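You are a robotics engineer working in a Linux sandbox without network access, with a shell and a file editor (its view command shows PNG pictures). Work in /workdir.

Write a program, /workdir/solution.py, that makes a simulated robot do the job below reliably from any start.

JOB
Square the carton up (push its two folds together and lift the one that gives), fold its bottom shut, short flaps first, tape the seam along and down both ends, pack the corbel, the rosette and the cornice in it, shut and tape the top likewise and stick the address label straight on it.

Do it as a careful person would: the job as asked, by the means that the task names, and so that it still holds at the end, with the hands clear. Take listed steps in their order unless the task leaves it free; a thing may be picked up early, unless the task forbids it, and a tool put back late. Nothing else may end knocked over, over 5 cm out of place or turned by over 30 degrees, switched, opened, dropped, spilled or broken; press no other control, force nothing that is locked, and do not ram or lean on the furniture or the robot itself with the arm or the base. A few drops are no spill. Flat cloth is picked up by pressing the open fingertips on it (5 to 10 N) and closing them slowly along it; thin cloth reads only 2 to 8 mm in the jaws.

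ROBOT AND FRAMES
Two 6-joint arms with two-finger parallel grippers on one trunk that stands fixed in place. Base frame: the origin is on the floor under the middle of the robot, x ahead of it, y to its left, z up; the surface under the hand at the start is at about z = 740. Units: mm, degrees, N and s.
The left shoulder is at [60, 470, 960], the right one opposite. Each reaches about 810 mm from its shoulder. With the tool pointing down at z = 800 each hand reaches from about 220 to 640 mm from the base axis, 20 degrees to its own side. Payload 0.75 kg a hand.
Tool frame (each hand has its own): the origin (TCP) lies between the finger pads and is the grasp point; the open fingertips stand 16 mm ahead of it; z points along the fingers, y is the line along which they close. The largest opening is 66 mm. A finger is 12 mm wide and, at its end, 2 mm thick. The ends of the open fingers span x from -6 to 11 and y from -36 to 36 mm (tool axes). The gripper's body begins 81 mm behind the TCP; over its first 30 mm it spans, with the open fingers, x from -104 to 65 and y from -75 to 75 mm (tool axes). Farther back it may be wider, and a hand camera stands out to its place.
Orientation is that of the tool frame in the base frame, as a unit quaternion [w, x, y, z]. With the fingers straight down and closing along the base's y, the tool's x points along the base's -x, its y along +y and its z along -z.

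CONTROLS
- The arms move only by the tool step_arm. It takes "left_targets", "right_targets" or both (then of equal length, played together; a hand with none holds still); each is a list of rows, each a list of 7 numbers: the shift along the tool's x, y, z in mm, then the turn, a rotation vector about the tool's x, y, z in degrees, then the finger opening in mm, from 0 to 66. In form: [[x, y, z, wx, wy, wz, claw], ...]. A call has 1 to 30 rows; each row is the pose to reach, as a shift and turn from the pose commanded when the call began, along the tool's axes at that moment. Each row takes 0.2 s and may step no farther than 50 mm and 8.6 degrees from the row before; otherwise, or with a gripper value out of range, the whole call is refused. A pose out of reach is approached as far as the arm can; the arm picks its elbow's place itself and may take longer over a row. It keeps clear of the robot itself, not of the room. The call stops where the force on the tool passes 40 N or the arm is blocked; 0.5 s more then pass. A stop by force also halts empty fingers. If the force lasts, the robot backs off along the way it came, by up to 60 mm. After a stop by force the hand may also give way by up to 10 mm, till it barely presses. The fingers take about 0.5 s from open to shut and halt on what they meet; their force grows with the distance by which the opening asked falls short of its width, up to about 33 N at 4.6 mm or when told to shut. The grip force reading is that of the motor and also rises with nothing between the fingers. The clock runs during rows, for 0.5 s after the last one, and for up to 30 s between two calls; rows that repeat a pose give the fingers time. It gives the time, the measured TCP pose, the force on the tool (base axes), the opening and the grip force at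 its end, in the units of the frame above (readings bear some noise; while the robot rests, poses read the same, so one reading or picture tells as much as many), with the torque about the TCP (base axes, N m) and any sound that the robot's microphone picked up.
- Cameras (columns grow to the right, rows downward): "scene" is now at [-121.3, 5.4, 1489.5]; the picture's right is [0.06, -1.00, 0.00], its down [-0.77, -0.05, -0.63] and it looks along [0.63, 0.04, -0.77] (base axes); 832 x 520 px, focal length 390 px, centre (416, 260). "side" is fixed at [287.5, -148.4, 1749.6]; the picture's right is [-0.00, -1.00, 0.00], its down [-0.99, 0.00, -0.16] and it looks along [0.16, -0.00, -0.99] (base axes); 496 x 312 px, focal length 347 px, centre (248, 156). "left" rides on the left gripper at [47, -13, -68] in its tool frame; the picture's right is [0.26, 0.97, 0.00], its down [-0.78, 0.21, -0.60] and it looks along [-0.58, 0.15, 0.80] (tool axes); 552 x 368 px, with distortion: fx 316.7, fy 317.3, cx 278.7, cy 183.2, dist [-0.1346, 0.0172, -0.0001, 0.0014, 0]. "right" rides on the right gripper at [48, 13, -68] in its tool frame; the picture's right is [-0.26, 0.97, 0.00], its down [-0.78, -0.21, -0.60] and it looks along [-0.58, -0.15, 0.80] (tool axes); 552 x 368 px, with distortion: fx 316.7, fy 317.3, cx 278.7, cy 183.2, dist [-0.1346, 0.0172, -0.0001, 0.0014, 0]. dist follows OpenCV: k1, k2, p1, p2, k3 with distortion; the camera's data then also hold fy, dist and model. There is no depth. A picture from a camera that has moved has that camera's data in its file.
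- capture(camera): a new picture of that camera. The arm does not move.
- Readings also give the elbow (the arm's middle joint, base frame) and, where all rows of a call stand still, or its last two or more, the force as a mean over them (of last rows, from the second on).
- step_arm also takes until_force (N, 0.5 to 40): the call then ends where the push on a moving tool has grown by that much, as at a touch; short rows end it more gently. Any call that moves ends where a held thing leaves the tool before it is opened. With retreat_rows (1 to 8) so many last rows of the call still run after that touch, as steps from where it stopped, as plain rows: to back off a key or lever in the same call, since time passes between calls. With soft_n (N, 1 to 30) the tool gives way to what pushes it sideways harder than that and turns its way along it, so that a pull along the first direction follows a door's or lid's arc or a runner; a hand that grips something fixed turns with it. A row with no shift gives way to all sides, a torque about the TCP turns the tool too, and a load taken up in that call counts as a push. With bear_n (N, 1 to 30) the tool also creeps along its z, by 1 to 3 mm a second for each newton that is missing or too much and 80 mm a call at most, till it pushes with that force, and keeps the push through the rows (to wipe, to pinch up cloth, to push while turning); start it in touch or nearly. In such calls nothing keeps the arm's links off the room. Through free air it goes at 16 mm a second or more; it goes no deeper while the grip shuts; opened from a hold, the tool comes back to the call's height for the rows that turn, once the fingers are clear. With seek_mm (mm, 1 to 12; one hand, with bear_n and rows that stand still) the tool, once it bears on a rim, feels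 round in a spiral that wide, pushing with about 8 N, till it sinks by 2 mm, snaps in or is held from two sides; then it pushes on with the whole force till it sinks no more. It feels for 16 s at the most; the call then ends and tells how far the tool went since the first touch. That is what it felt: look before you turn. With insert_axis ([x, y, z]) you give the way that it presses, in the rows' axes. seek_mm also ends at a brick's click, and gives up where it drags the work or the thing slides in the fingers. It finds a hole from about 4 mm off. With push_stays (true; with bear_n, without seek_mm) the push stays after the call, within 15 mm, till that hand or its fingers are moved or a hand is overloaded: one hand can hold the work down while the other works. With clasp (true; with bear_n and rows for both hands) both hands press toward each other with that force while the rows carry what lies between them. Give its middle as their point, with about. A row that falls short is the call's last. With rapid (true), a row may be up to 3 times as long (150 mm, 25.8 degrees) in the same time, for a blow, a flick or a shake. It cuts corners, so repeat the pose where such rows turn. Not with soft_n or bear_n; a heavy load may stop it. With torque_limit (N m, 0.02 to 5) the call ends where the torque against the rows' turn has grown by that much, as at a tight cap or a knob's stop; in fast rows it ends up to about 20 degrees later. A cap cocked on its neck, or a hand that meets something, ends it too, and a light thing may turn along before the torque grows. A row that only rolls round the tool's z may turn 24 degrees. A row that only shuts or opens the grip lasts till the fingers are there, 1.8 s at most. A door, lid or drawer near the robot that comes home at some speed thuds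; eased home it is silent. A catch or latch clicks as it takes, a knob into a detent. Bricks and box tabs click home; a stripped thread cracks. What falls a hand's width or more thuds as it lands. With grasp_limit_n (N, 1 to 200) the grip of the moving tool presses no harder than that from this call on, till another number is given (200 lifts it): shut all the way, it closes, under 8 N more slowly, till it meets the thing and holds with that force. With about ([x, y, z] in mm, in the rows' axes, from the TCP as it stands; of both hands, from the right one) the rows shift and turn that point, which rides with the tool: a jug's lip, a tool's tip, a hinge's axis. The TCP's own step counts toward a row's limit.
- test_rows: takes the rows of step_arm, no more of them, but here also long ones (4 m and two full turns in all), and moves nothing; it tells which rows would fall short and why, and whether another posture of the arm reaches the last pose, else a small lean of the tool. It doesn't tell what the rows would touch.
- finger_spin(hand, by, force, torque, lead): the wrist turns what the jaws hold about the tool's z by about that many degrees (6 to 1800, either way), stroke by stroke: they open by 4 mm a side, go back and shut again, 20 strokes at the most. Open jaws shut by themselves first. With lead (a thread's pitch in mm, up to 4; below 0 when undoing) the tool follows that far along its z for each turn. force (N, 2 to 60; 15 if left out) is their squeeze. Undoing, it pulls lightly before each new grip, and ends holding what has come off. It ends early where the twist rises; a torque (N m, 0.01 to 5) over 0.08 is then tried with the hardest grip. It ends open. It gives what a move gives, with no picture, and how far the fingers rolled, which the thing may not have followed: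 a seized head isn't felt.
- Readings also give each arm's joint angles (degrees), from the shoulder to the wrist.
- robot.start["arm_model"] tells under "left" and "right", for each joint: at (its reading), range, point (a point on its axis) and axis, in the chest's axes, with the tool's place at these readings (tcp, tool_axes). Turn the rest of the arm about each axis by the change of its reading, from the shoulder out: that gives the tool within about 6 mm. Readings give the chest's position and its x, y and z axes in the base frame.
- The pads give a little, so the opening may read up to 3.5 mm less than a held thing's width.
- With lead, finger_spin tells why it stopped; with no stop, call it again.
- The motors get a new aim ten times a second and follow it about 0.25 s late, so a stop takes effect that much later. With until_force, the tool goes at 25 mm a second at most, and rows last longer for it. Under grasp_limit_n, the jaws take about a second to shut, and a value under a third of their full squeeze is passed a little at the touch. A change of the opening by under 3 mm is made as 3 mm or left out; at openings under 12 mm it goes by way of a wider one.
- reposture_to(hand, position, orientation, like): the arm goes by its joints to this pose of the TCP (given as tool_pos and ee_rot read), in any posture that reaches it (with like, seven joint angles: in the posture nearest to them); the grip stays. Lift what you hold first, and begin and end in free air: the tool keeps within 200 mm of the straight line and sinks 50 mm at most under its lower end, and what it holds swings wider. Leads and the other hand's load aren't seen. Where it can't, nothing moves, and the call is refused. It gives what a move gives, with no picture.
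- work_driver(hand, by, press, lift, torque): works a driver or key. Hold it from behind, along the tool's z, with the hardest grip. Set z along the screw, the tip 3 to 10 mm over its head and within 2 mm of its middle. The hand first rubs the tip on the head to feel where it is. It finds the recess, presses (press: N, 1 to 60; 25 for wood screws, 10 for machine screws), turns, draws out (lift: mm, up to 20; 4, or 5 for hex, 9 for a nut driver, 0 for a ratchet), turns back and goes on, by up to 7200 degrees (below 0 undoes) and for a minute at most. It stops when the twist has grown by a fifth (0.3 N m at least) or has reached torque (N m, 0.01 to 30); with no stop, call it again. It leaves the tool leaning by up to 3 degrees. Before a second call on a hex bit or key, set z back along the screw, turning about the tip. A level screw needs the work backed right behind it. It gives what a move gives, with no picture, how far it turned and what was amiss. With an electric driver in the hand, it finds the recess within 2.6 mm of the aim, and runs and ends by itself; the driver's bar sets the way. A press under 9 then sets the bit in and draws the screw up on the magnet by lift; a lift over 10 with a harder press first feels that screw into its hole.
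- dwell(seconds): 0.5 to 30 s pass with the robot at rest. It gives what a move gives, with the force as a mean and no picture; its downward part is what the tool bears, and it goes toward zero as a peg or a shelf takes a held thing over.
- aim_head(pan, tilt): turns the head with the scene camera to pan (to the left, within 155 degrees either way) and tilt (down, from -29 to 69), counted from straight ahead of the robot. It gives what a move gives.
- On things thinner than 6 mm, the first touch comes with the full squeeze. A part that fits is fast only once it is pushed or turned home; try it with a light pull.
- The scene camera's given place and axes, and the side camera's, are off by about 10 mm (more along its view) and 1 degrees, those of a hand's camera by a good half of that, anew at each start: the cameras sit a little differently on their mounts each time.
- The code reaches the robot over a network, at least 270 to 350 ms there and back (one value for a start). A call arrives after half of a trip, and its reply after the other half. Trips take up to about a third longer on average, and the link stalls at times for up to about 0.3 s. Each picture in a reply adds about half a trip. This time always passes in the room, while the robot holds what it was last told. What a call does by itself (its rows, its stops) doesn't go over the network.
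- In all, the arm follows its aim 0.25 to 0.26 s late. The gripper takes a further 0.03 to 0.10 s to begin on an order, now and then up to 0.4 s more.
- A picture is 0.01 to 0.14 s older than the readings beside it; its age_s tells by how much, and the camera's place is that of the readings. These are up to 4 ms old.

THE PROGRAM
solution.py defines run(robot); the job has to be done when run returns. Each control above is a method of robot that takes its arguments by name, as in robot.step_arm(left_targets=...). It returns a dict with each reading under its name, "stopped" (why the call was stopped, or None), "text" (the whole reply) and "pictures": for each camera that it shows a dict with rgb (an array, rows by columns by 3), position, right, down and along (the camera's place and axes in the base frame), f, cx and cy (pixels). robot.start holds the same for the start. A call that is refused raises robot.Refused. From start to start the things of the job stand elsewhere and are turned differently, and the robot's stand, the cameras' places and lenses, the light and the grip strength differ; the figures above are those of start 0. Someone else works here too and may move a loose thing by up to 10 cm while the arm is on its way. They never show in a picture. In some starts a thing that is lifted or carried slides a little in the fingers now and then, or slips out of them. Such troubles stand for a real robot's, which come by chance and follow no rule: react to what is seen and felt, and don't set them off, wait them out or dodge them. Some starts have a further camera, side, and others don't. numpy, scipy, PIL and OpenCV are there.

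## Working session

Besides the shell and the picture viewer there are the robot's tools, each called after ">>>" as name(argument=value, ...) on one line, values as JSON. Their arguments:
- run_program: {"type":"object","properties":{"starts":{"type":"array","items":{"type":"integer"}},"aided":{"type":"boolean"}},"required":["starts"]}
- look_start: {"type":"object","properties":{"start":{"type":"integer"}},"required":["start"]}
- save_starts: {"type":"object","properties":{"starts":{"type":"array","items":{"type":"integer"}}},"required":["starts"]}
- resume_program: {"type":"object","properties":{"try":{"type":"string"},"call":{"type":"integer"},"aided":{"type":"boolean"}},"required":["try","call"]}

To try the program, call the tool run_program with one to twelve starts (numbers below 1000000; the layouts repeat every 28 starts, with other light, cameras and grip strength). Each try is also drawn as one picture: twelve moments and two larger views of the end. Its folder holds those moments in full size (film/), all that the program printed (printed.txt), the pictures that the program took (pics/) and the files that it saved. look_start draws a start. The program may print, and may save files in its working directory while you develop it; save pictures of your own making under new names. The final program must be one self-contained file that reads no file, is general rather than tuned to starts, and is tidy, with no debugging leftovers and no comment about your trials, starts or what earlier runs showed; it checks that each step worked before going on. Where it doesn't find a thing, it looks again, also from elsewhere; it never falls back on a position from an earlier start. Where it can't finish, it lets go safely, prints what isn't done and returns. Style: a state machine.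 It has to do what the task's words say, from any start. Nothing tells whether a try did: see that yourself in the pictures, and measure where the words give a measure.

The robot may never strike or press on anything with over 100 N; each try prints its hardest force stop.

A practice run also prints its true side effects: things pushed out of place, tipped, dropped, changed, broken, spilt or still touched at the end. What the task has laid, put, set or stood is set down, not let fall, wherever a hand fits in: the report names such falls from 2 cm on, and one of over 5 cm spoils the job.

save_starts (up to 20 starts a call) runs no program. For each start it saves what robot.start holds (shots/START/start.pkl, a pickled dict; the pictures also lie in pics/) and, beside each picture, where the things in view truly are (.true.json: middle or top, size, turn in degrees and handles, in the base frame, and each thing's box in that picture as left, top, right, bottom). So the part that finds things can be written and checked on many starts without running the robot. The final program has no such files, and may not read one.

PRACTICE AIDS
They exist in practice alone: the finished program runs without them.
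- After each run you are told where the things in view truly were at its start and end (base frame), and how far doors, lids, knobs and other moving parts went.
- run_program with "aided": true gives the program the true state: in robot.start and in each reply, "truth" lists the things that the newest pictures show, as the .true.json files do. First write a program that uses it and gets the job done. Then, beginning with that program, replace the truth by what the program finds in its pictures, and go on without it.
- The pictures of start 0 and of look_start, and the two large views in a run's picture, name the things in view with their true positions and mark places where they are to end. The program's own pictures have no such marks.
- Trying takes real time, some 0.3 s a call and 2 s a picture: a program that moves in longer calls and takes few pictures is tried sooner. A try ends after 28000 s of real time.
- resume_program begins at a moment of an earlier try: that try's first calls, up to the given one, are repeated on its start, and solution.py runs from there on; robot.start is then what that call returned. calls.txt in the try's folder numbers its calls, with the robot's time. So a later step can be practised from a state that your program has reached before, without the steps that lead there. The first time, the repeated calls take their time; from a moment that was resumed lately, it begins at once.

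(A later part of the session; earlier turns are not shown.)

View /workdir/tmp/m1.png

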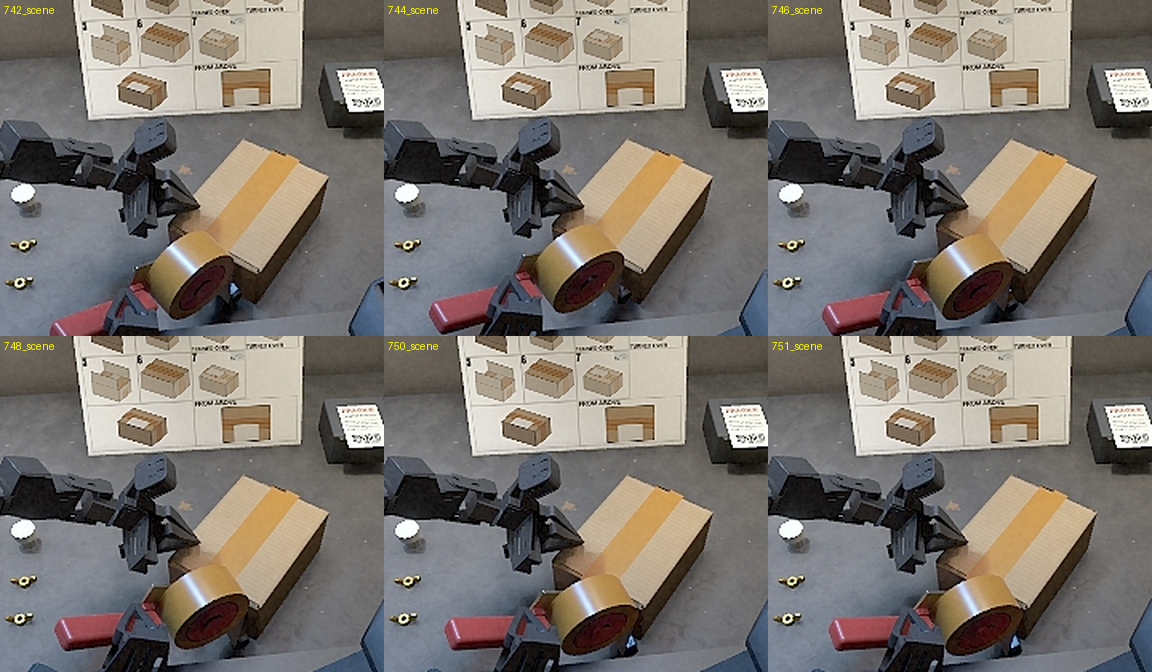

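```bash
cd /workdir && wc -l src/*.py && cat src/job2.py
```

```text
    36 src/cam.py
   175 src/dev.py
   225 src/eyes.py
   226 src/fit.py
   358 src/job.py
   318 src/job2.py
    86 src/job3.py
   166 src/kin.py
   255 src/rig.py
    59 src/shapes.py
    80 src/space.py
   107 src/ways.py
  2091 total

    # Folding an end shut

    def rim(self):
        """Coordinates on the carton, from the level of its upper hinges."""
        return Frame(self.eyes.places["carton"], 48)

    def see_carton(self, upper=None, lower=None, doubt=(3, 2)):
        """Makes sure that the carton stands about where it was left, and with its flaps as they are meant to be."""
        eyes = self.eyes
        if upper:
            eyes.shapes["carton"] = carton(upper, lower)
        eyes.loosen("carton", lying(*doubt, 0.1))
        if not eyes.look("scene", "carton"):
            raise Trouble("the carton is not as it should be")

    def swing_carton(self, goal, by):
        """Lifts the carton a little by the wall that the right hand pinches, turns it and sets it down at goal."""
        rig, start = self.rig, Frame(self.eyes.places["carton"]).T
        hold, by = inv(start) @ self.right.want, by + wrap(heading_of(goal) - heading_of(start), 180)
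        path = [placed(*(start[:3, 3] + u * (goal - start)[:3, 3] * (1, 1, 0)), heading_of(start) + u * by) @ hold
                for u in np.linspace(0, 1, math.ceil(abs(by) / 7) + 2)]
        self.right.push = np.zeros(3)
        rig.go(right=[raised(T, 13) for T in path], speed=120, within=3)
        rig.touch("right", raised(path[-1], 2), (0, 0, -1.5))
        self.eyes.expect("carton", goal, lying(5, 3))

    def crease(self, n, squaring):
        """Folds the near short flap in with the left hand and nips it against its wall, so that it stays shut."""
        rig, left, right = self.rig, self.left, self.right

        def straddle(inward, z):
            return self.rim().tip(inward - 105, n, z, 0, 15, 90)

        def folding(angle, radius, off):
            inward, z = swing(angle, radius, off)
            return straddle(inward - 34, z - 13)
        self.ways.transit("left", folding(0, 70, 45), grip=66, within=4)
        rig.go(folding(0, 50, 28))
        for angles in ((15, 30, 45), (60, 75, 90)):
            c, s = cs(angles[-1])
            left.push, right.push = 2.5 * self.rim().vector(c, 0, -s), self.rim().vector(-squaring, 0, 0)
            rig.move([folding(angle, 46, 3) for angle in angles], right.want, speed=60)
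        left.push, right.push = -2 * EZ, np.zeros(3)
        rig.move(straddle(9, -35), right.want, speed=50)
        rig.fingers("left", 16)
        return [straddle(9, -35), straddle(9, 15), straddle(-50, 60), straddle(-75, 70)]

    def let_go(self, hand, way, opening=66):
        self.rig.arms[hand].push = np.zeros(3)
        self.rig.fingers(hand, opening)
        self.rig.move(**{hand: way}, speed=100)

    def crease_first(self):
        self.let_go("left", self.crease(-25, 2))
        self.swing_carton(self.bench(-85, -65, 124), -180)
        self.see_carton((0, 90, 0, 0), UPRIGHT)
        return "crease_second"

    def crease_second(self):
        self.let_go("left", self.crease(15, 1))
        self.swing_carton(self.bench(-125, -41, 124), 0)
        self.see_carton((90, 90, 0, 0), UPRIGHT)
        return "fold_bottom"

    def fold_far_flap(self):
        """Folds the farther long flap down with the left hand, and holds it."""
        rig, left = self.rig, self.left

        def folding(angle, radius, off):
            inward, z = swing(angle, radius, off)
            return self.rim().tip(-60, 75 - inward, z, 0, 32, 0, -15)
        self.ways.transit("left", folding(0, 95, 55), grip=0, within=4)
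        self.eyes.align("left", "carton")
        rig.go(folding(0, 60, 30))
        force = 5.0
        for angles in ((0, 15), (30,), (45,), (60,), (75, 90)):
            c, s = cs(angles[-1])
            left.push = force * self.rim().vector(0, -c, -s)
            rig.move([folding(angle, 59 - angle / 15, 5) for angle in angles], speed=60)
            force = np.clip(force + 0.15 * self.rim().vector(0, 1, 0) @ (tip_of(left.at) - tip_of(left.want)), 4, 9)
        left.push = -10 * EZ
        rig.move(left.want, hold=2)

    def fold_near_flap(self, rim):
        """Folds the nearer long flap down with the right hand; the left one then takes both flaps over."""
        rig, left, right = self.rig, self.left, self.right

        def folding(angle, radius, off):
            inward, z = swing(angle, radius, off)
            return rim.tip(60, inward - 50, z, -90, 0, -90)
        rig.move(right=folding(0, 52, 12), speed=80)
        for angles in ((15, 30), (45, 60), (75, 90)):
            c, s = cs(angles[-1])
            right.push = 2.8 * rim.vector(0, c, -s)
            rig.move(right=[folding(angle, 50, 3) for angle in angles], speed=60)
        right.push = -8 * EZ
        rig.move(right=right.want, hold=2)
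        left.push = np.zeros(3)
        rig.move(self.rim().tip(-60, 15, 18, 0, 32), speed=60)
        rig.go(self.rim().tip(-60, 0, 15, 0, 32), grips={"left": 56})
        rig.press("left", self.rim().tip(-60, 0, 5, 0, 32), 10)
        right.push = np.zeros(3)
        rig.go(right=shifted(right.want, rim.vector(30, 0, 60)), within=9)

    def fold_bottom(self):
        self.fold_far_flap()
        rim = self.rim()
        rim.T = shifted(rim.T, rim.vector(0, apply(inv(rim.T), tip_of(self.right.at))[1] + 76.5, 0))
        self.let_go("right", rim.tip(40, -76, 50, -90, 0, -90), 50)
        self.fold_near_flap(rim)
        self.eyes.shapes["carton"] = carton(SHUT, UPRIGHT)
        self.rest("right")
        self.see_carton(doubt=(5, 3))
        return "tape_bottom"

    # Taping

    def gun_arc(self, home):
        """The tool's poses as it tips the lying gun up about its roller: first pivoting in the fingers, then with them."""
        def poses(askew):
            place = home @ placed(*GUN_GRASP[:3, 3], askew) @ pose(-GUN_GRASP[:3, 3])
            for angle in (0, 7, 15, 23, 31, GUN_DROOP, 48, 59, 70):
                held = min(angle, GUN_DROOP)
                x, y, z = [(vec(13, 0, -29) + turn(EY, a) @ vec(-205, 32, 22))[k] for k, a in enumerate((held, held, angle))]
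                yield place @ pose(vec(x, y, z + 0.15 * (angle - held)), turn(EY, angle - held) @ aim(180))
        for askew in sorted(range(-18, 19, 2), key=abs):
            path = list(poses(askew))
            read = [self.right.as_read(T) for T in [raised(path[0], 110)] + path]
            if follow("right", read, posture("right", read[0]))[0] > 2.5:
                return path
        raise Trouble("the tape gun is out of reach")

    def take_gun(self):
        """Picks the gun up by its handle, so that it hangs from the fingers at the angle for taping."""
        rig, right, eyes = self.rig, self.right, self.eyes
        if not any(self.sight("right", "gun", lambda place: raised(self.gun_arc(Frame(place).T)[0], 110)) for _ in range(3)):
            raise Trouble("the tape gun does not stay put")
        self.gun_home = Frame(eyes.places["gun"]).T
        path = self.gun_arc(self.gun_home)
        rig.go(right=raised(path[0], 35), speed=100, grips={"right": 56})
        rig.go(right=path[0], speed=80, within=3)
        if not 17 < rig.fingers("right", 0, grasp_limit_n=16) < 30:
            raise Trouble("the grip missed the tape gun")
        eyes.forget("gun")
        right.load = 1.5
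        rig.move(right=path[1:6], speed=80, hold=1)
        rig.fingers("right", 0, grasp_limit_n=200)
        self.gun_hold, right.load, right.cargo = GUN_HOLD, 3.0, apply(inv(GUN_HOLD), np.vstack([s.corners for s in GUN.solids]))
        rig.move(right=path[6:] + [raised(path[-1], 40)], speed=100)

    def hold_gun(self, place):
        self.gun_hold = inv(place) @ self.right.at
        self.right.point = inv(self.gun_hold)[:3, 3]

    def see_gun(self, doubt, sure, *sources):
        """Whether the gun shows in the right hand; it is then known better how it sits there.

        The roller's place is taken as known along the direction sure.
        """
        eyes, right = self.eyes, self.right
        place, sure = right.at @ inv(self.gun_hold), np.r_[sure, 0, 0, 0]
        spread = lever(place[:3, 3] - right.at[:3, 3]) @ along(right.at[:3, :3]) @ np.diag(doubt * vec(1, 0.7, 1, 1.2, 1.4, 1.2))
        P = spread @ spread.T
        eyes.expect("gun", place, P - np.outer(P @ sure, P @ sure) / (sure @ P @ sure + 2))
        seen = [name for source in sources for name in eyes.look(source, "carton", "gun")]
        self.hold_gun(eyes.places.pop("gun"))
        return "gun" in seen

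    def tape(self):
        """Rolls the tape up the far end, along the seam and down the near end, and tears it off."""
        rig, left, right, lag = self.rig, self.left, self.right, np.zeros(3)

        def gun(s, z, pitch):
            """The roller at a point over the seam, the gun pitched from straight down toward the far end."""
            c, k = cs(pitch)
            return self.rim().T @ pose(vec(s, 0, 3 + z) - lag, np.c_[(k, 0, -c), (c, 0, k), (0, -1, 0)]) @ self.gun_hold

        def roller():
            return apply(inv(self.rim().T) @ right.at, right.point) - 3 * EZ

        def roll(push, *stations, **options):
            right.push, rig.sounds = self.rim().vector(*push), []
            rig.move(right=[gun(*station) for station in stations], **options)
            DEV_gun(self, self.rim(), roller(), stations[-1])
            return rig.sounds

        def correct(shift):
            self.hold_gun(shifted(right.at @ inv(self.gun_hold), self.rim().vector(*shift)))

        def feel(push, station):
            """Bears on a face, which tells by how much the gun gives in the fingers."""
            roll(push, station, speed=40, hold=2)
            way = vec(1, 0, -0.5) if push[0] < 0 else unit(push)
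            correct(way * np.clip((vec(station[0], 0, station[1]) - roller()) @ push / (way @ push), -20, 20))
            lag[1] = np.clip(lag[1] + 0.5 * roller()[1], -15, 15)

        def steer(sure):
            """Looks how far the roller is beside the seam."""
            before = roller()
            self.see_gun(2.5, self.rim().vector(*sure), "scene", "left")
            correct((before - roller()) * (1, 0, 1))

        def lay(push, start, end):
            """Rolls along a face; where that pays no tape out, again and harder."""
            for more in (1.0, 1.25, 1.5):
                feel(more * vec(*push), start)
                if "rip" in roll(more * vec(*push), start, end, speed=40):
                    return
            raise Trouble("the tape does not stick")

        def over_edge(push, stations):
            """Rolls on till the face ends and the roller gives way to the push."""
            for station in stations:
                roll(push, station, speed=40, hold=1)
                if (roller() - vec(station[0], 0, station[1])) @ unit(push) > (15 if push[0] else 8):
                    return station
            raise Trouble("the roller does not come over the edge")
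        self.take_gun()
        self.ways.transit("right", gun(150, 22, -28), within=3)
        if not self.see_gun(4, np.zeros(3), "scene", "left"):
            raise Trouble("the tape gun is not in the hand")
        rig.go(right=gun(140, -27, -30))
        feel((-3.5, 0, 0), (121, -30, -30))
        steer(EX)
        lay((-5.5, 0, 0), (121, -30, -30), (121, -6, -30))
        height = over_edge((-5.5, 0, 0), [(121, z, -32) for z in range(7, 41, 7)])[1]
        roll((0, 0, 0), (92, height, -28), speed=180)
        roll((0, 0, 0), (92, 20, 0), speed=100)
        feel((0, 0, -3.5), (90, 11, 0))
        steer(EZ)
        lay((0, 0, -5), (88, 11, 0), (40, 11, -6))
        left.push = np.zeros(3)
        rig.move(self.rim().tip(-60, 0, 28, 0, 32), speed=60)
        rig.go([self.rim().tip(-60, 50, 30, 0, 32), self.rim().tip(-55, 52, 30, -50, 55)], grips={"left": 0})
        rig.press("left", self.rim().tip(-55, 52, 13, -50, 55), 13)
        for start, end in itertools.pairwise([(40, 11, -6), (0, 11, 6), (-42, 11, 12), (-82, 11, 18)]):
            lay((0, 0, -5), start, end)
        feel((0, 0, -5), (-82, 11, 18))
        over_edge((0, 0, -5), [(s, 11, 20) for s in range(-98, -150, -9)])
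        correct((-121 - roller()[0], 0, 0))
        lag[:] = 0
        roll((0, 0, 0), (-128, 0, 25), (-132, 0, 55), (-132, -20, 62), speed=70)
        rig.settle("right", within=4, rounds=2)
        feel((3.5, 0, 0), (-121, -20, 62))
        lay((5.5, 0, 0), (-121, -20, 62), (-121, -42, 62))
        roll((5.5, 0, 0), (-121, -60, 62), speed=40, hold=1)
        if roller()[2] > -35:
            raise Trouble("the roller has not come down the end")
        roll((0, 0, 0), (-135, -55, 55), (-170, 10, 20), (-140, 90, 0), speed=60)
        left.push, right.point = np.zeros(3), np.zeros(3)
        rig.move(raised(left.want, 60), speed=100)
        self.put_gun_back()

    def put_gun_back(self):
        rig, right = self.rig, self.right
        self.eyes.relax("right")
        path = self.gun_arc(self.gun_home)[::-1]
        self.ways.transit("right", raised(path[0], 40), within=4)
        rig.move(right=path[:4], speed=100)
        right.load, right.cargo = 1.5, np.zeros((0, 3))
        rig.move(right=path[4:], speed=60, hold=1, grasp_limit_n=16)
        right.load = 0.0
        rig.fingers("right", 56, grasp_limit_n=200)
        rig.go(right=raised(right.want, 110), grips={"right": 66}, within=9)
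        self.eyes.expect("gun", self.gun_home, lying(8, 6))
        if not self.eyes.look("right", "gun"):
            self.find("gun")

    def tape_bottom(self):
        self.tape()
        self.rest()
        self.see_carton(doubt=(8, 4))
        return "turn_over"

    # Turning the carton over

    def turn_over(self):
        """Clasps the carton by its ends, brings it square to the robot and turns it over between the hands."""
        rig, left, right = self.rig, self.left, self.right

        def clasp(middle, heading, lean, roll=0.0, half=108.0):
            ends, half = Frame(placed(*middle, heading)), half + 5 * cs(lean)[0]
            return ends.tip(-half, 0, 0, 0, lean, roll), ends.tip(half, 0, 0, 180, lean, -roll)

        def carry(force, *stations, **options):
            way = vec(*cs(stations[-1][1]), 0)
            left.push, right.push = force * way, -force * way
            rig.move(*zip(*[clasp(*station) for station in stations]), **options)

        def stands():
            return self.rim().point(0, 0, -51), self.rim().heading
        for hand, T in zip(SIDE, clasp(stands()[0] + 90 * EZ, stands()[1], 35, 0, 175)):
            self.ways.transit(hand, T, grip=66, within=4)
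            self.eyes.align(hand, "carton")
        (start, heading), goal = stands(), vec(max(395, self.ways.edge + 85), self.lane(), TABLE + 121)
        rig.go(*clasp(start, heading, 35, 0, 125))
        carry(5, (start, heading, 35), speed=30)
        for part in np.split(np.linspace(0, 1, 13)[1:], 3):
            carry(5, *[(start + (goal - start) * u, heading + (-90 - heading) * u, 35) for u in part], speed=60)
        carry(0, (goal, -90, 35, 0, 125))
        self.eyes.expect("carton", placed(*goal[:2], TABLE + 124, -90), lying(14, 4))
        self.see_carton()
        start, heading = stands()
        rig.go(*zip(*[clasp(start + 30 * EZ, heading, lean, roll, 140) for lean, roll in
                      ((50, 0), (70, 0), (70, -45), (70, -90), (70, -135), (70, -180))]))
        rig.go(*clasp(start, heading, 70, -180, 123))
        carry(8, (start, heading, 70, -180), speed=30)
        top, low = vec(*goal[:2], 925), vec(*goal[:2], TABLE + 53)
        carry(8, (start + 30 * EZ, heading, 70, -180), (top, -90, 90, -180), speed=80)
        carry(8, *[(top, -90, 90, roll) for roll in range(-170, 1, 10)], speed=130)
        carry(8, (top, -90, 70), (low + 15 * EZ, -90, 70), speed=80)
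        carry(8, (low, -90, 70), speed=30)
        carry(0, (low + 5 * EZ, -90, 70, 0, 126), speed=60)
        rig.go(*clasp(low + 150 * EZ, -90, 60, 0, 160), within=9)
        self.eyes.expect("carton", placed(*low[:2], TABLE + 51, -90), lying(10, 4), carton(UPRIGHT, SHUT))
        self.see_carton()
        return "to_bench"
```

```bash
cd /workdir && cat src/rig.py
```

```text
SAG = vec(0.0, 1.8, 1.2, 2.5, 1.8, 0.0)
FRICTION = vec(0.12, 0.55, 0.55, 0.25, 0.3, 0.2)
STIFFNESS = np.radians(vec(75.0, 130.0, 160.0, 30.0, 60.0, 20.0))


class Trouble(Exception):
    """A step did not work."""


class Arm:
    """One arm: where it is meant to be, what it was told, where it reads, and how its joints give."""

    def __init__(self, hand):
        self.hand = hand
        self.play, self.run, self.nudge = np.zeros(6), np.zeros(6), np.zeros(6)
        self.give = np.c_[SAG, FRICTION, np.zeros((6, 2))]
        self.doubt = np.array([np.diag([(0.3 * s) ** 2, (0.5 * f) ** 2, (0.4 * s) ** 2, 0.04])
                               for s, f in zip(SAG, FRICTION)])
        self.grip, self.load, self.push, self.point = 66.0, 0.0, np.zeros(3), np.zeros(3)
        self.bias, self.cargo = np.zeros(6), np.zeros((0, 3))
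        self.reading = self.at = self.told = self.want = self.q = self.q_want = None
        self.force = self.moment = self.opening = self.squeeze = None

    def read(self, reply):
        h = self.hand
        self.reading = pose(reply[h + "_tool_pos"], from_quat(reply[h + "_ee_rot"]))
        self.at = nudged(self.reading, self.bias)
        self.q = np.delete(np.array(reply[h + "_joint angles"], float), 2)
        q = inverse(h, self.reading, self.q)
        if q is not None and np.abs(q - self.q).max() < 1.0:
            self.q = q
        self.force, self.moment = np.array(reply[h + "_ft_force"]), np.array(reply[h + "_moment"])
        self.opening, self.squeeze = reply[h + "_opening"], reply[h + "_grasp_force"]

    def correct(self, bias):
        """Takes a new estimate of the twist from the read pose of the tool to its true one."""
        self.want, self.at, self.bias = nudged(self.as_read(self.want), bias), nudged(self.reading, bias), bias

    def as_read(self, T):
        return nudged(T, -self.bias)

    def rest_here(self, told=None):
        self.told, self.want, self.q_want = self.reading if told is None else told, self.at, self.q.copy()
        self.play[:] = self.run[:] = 0
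        self.keep_order()
        self.doubt[:, 3, 3] += (FRICTION + 0.1) ** 2

    def terms(self, q):
        lever = -jacobian(self.hand, q)[2]
        return np.c_[lever, -self.play, lever * self.load, np.ones(6)]

    def lead(self, q):
        """By how much each joint's command has to differ from its angle."""
        return self.push @ jacobian(self.hand, q, self.point)[:3] / STIFFNESS - (self.terms(q) * self.give).sum(1)

    def keep_order(self, change=0.0):
        q = inverse(self.hand, self.told, self.q_want)
        if q is not None:
            self.nudge = np.clip(q + change - self.q_want - self.lead(self.q_want), -3, 3)

    def check(self, path):
        q = self.q_want
        for T in path:
            q = inverse(self.hand, self.as_read(T), q)
            if margin(q) < 0:
                raise Trouble(f"the {self.hand} hand cannot reach {np.round(tip_of(T))}")

    def order(self, T):
        """The command that makes the soft joints come to rest at T."""
        q = inverse(self.hand, self.as_read(T), self.q_want)
        dq = q - self.q_want
        self.play = np.clip(self.play + dq / 0.2, -1, 1)
        self.run = np.where(dq * self.run >= 0, self.run + dq, dq)
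        self.nudge *= math.exp(-np.abs(dq[:3]).max() / 1.5 - np.abs(dq[3:]).max() / 4.0)
        self.want, self.q_want = T, q
        return forward(self.hand, q + self.lead(q) + self.nudge)[0]

    def learn(self):
        """After a move through free air: a Kalman step on each joint's sag and friction."""
        q = inverse(self.hand, self.told, self.q)
        if q is None:
            return
        for j, x in enumerate(self.terms(self.q_want)):
            if abs(self.run[j]) > 1.0:
                P = self.doubt[j]
                P[3, 3] += 0.01
                gain = P @ x / (x @ P @ x + (0.03 if j < 3 else 0.1))
                self.give[j] += gain * np.clip(self.q[j] - q[j] - x @ self.give[j], -1.5, 1.5)
                P -= np.outer(gain, x @ P)
        self.give[:, 1] = np.clip(self.give[:, 1], 0.3 * FRICTION, 2.5 * FRICTION)
        self.run[:] = 0
        self.keep_order()

    def trim(self):
        """Changes the command by the distance between the wanted and the read pose."""
        error = self.q_want - self.q
        error[np.abs(error) < 0.08] = 0
        play = np.where((error * self.play > 0.5 * np.abs(error)) | (error == 0), self.play, 0.7 * np.sign(error))
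        change = 0.9 * error + self.give[:, 1] * (play - self.play)
        self.play = play
        self.keep_order(change)


class Rig:
    """Moves both arms along paths of base-frame poses."""

    def __init__(self, robot):
        self.robot = robot
        self.left, self.right = Arm("left"), Arm("right")
        self.arms = {"left": self.left, "right": self.right}
        self.clock, self.reply, self.sounds = 0.0, None, []
        self.read(robot.start)
        for arm in self.arms.values():
            arm.rest_here()

    def read(self, reply):
        for arm in self.arms.values():
            arm.read(reply)
        self.clock, self.reply = reply["clock"], reply
        self.sounds += [word for line in reply.get("text", "").splitlines() if line.startswith("heard:")
                        for word in line[6:].replace(",", " ").split()]

    def other(self, hand):
        return self.right if hand == "left" else self.left

    def look(self, camera):
        return Camera(self.robot.capture(camera=camera)["pictures"][camera])

    def wait(self, seconds):
        self.read(self.robot.dwell(seconds=seconds))

    def move(self, left=None, right=None, speed=150.0, grips=None, hold=0, may_stop=False, **options):
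        """Runs through the poses given for each hand (lists of equal length). If it may stop, it tells why it did."""
        paths = {h: [p] if isinstance(p, np.ndarray) else list(p)
                 for h, p in (("left", left), ("right", right)) if p is not None}
        for h, g in (grips or {}).items():
            self.arms[h].grip = g
        step, twist = min(speed * 0.2, 36.0), min(max(speed * 0.045, 2.0), 6.0)
        rows = {h: [] for h in paths}
        for k in range(max(len(p) for p in paths.values())):
            legs = {h: (p[min(k, len(p)) - 1] if k else self.arms[h].want, p[min(k, len(p) - 1)])
                    for h, p in paths.items()}
            n = max(1, math.ceil(max(max(d / step, a / twist) for d, a in (gap(*leg) for leg in legs.values()))))
            for h, leg in legs.items():
                rows[h] += [blend(*leg, (i + 1) / n) for i in range(n)]
        for h in rows:
            self.arms[h].check(rows[h])
            rows[h] += rows[h][-1:] * hold
        count, hitches = len(next(iter(rows.values()))), 0
        while count:
            wants, done = {h: arm.want for h, arm in self.arms.items()}, math.ceil(count / math.ceil(count / 28))
            stop = self.send({h: r[:done] for h, r in rows.items()}, options)
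            if stop and self.harmless(stop) and hitches < 2:
                done = int(np.argmin([sum(sum(gap(r[k], self.arms[h].at)) for h, r in rows.items()) for k in range(done)]))
                rows, hitches = {h: rows.get(h, [wants[h]] * count) for h in SIDE}, hitches + 1
            elif stop and may_stop:
                return stop
            elif stop:
                raise Trouble(f"a move was stopped ({stop.split(';')[0]})")
            rows, count = {h: r[done:] for h, r in rows.items()}, count - done
        return None

    def harmless(self, stop):
        """Whether a stop only tells of a row that fell short, or of a pinch that eased in a hand that carries nothing."""
        return stop == "out of reach" or "left the tool" in stop and not any(
            arm.load for h, arm in self.arms.items() if h + " hand" in stop)

    def send(self, rows, options):
        orders = {h: [self.arms[h].order(T) for T in r] for h, r in rows.items()}
        jumps = [gap(self.arms[h].told, o[0]) for h, o in orders.items()]
        extra = math.ceil(max(max(d / 48.0, a / 8.3) for d, a in jumps)) - 1
        targets = {}
        for h, o in orders.items():
            arm = self.arms[h]
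            o[:0] = [blend(arm.told, o[0], (i + 1) / (extra + 1)) for i in range(extra)]
            steps = [inv(arm.told) @ T for T in o]
            targets[h + "_targets"] = [[*D[:3, 3].tolist(), *rotvec(D[:3, :3]).tolist(), float(arm.grip)] for D in steps]
        self.read(self.robot.step_arm(**targets, **options))
        stop = self.reply["stopped"]
        for h, o in orders.items():
            arm = self.arms[h]
            if h + " hand out of reach" in self.reply["text"]:
                stop = stop or "out of reach"
                arm.rest_here(forward(h, arm.q + arm.lead(arm.q))[0])
            elif not self.reply["stopped"] and "bear_n" not in options:
                arm.told = o[-1]
            elif stop and "row's line" in self.reply["text"]:
                line = [blend(A, B, s) for A, B in zip([arm.told] + o, o) for s in np.linspace(0, 1, 6)]
                arm.rest_here(min(line, key=lambda T: np.dot(gap(T, arm.reading), (1.0, 0.5))))
            else:
                arm.rest_here()
        if stop and "now the measured one" in self.reply["text"]:
            for arm in self.arms.values():
                arm.rest_here()
        return stop

    def settle(self, *hands, within=1.5, rounds=3):
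        """Trims the commands till the hands read where they are meant to be."""
        for _ in range(rounds):
            off = [h for h in hands if np.dot(gap(self.arms[h].at, self.arms[h].want), (1.0, 1.0)) > within + 0.5]
            if not off:
                return
            for h in off:
                self.arms[h].trim()
            self.send({h: [self.arms[h].want] * 2 for h in off}, {})

    def go(self, left=None, right=None, within=1.5, **options):
        """A move through free air that ends where it is meant to."""
        self.move(left, right, **options)
        hands = [h for h, p in (("left", left), ("right", right)) if p is not None]
        for h in hands:
            self.arms[h].learn()
        self.settle(*hands, within=within)

    def touch(self, hand, T, push, reach=12.0):
        """Goes to T and on along the push till the tool stops following; then it bears there with that push."""
        arm, way = self.arms[hand], unit(push)
        arm.push = np.asarray(push, float)
        for beyond in np.arange(0.0, reach + 0.1, 3.0):
            if self.move(**{hand: shifted(T, beyond * way)}, speed=40, hold=1, may_stop=True):
                return True
            lag = (arm.want[:3, 3] - arm.at[:3, 3]) @ way
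            if lag > 1.5:
                play = arm.play.copy()
                arm.order(shifted(arm.want, -lag * way))
                arm.play = play
                self.move(**{hand: arm.want}, may_stop=True)
                return True
        return False

    def press(self, hand, T, force):
        """Feels for the surface under the fingertips at about T, and bears down on it."""
        arm = self.arms[hand]
        self.touch(hand, T, -6 * EZ)
        for push in (force, force - 3, force - 6):
            arm.push = -push * EZ
            if not self.move(**{hand: arm.want}, hold=1, may_stop=True):
                return

    def bear(self, paths, force):
        """Comes down on the first pose of each hand's path and presses on along the rest of it."""
        self.move(**{h: [p[0] @ pose(-3 * EZ)] * 6 + p[1:] for h, p in paths.items()}, speed=50, may_stop=True, bear_n=force)

    def fingers(self, hand, opening, **options):
        self.arms[hand].grip = opening
        self.read(self.robot.step_arm(**{hand + "_targets": [[0.0] * 6 + [float(opening)]] * 2}, **options))
        stop, wants = self.reply["stopped"], (self.left.want, self.right.want)
        if stop and "now the measured one" in self.reply["text"]:
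            for arm in self.arms.values():
                arm.rest_here()
            if self.harmless(stop):
                self.move(*wants, hold=1)
        return self.arms[hand].opening
```

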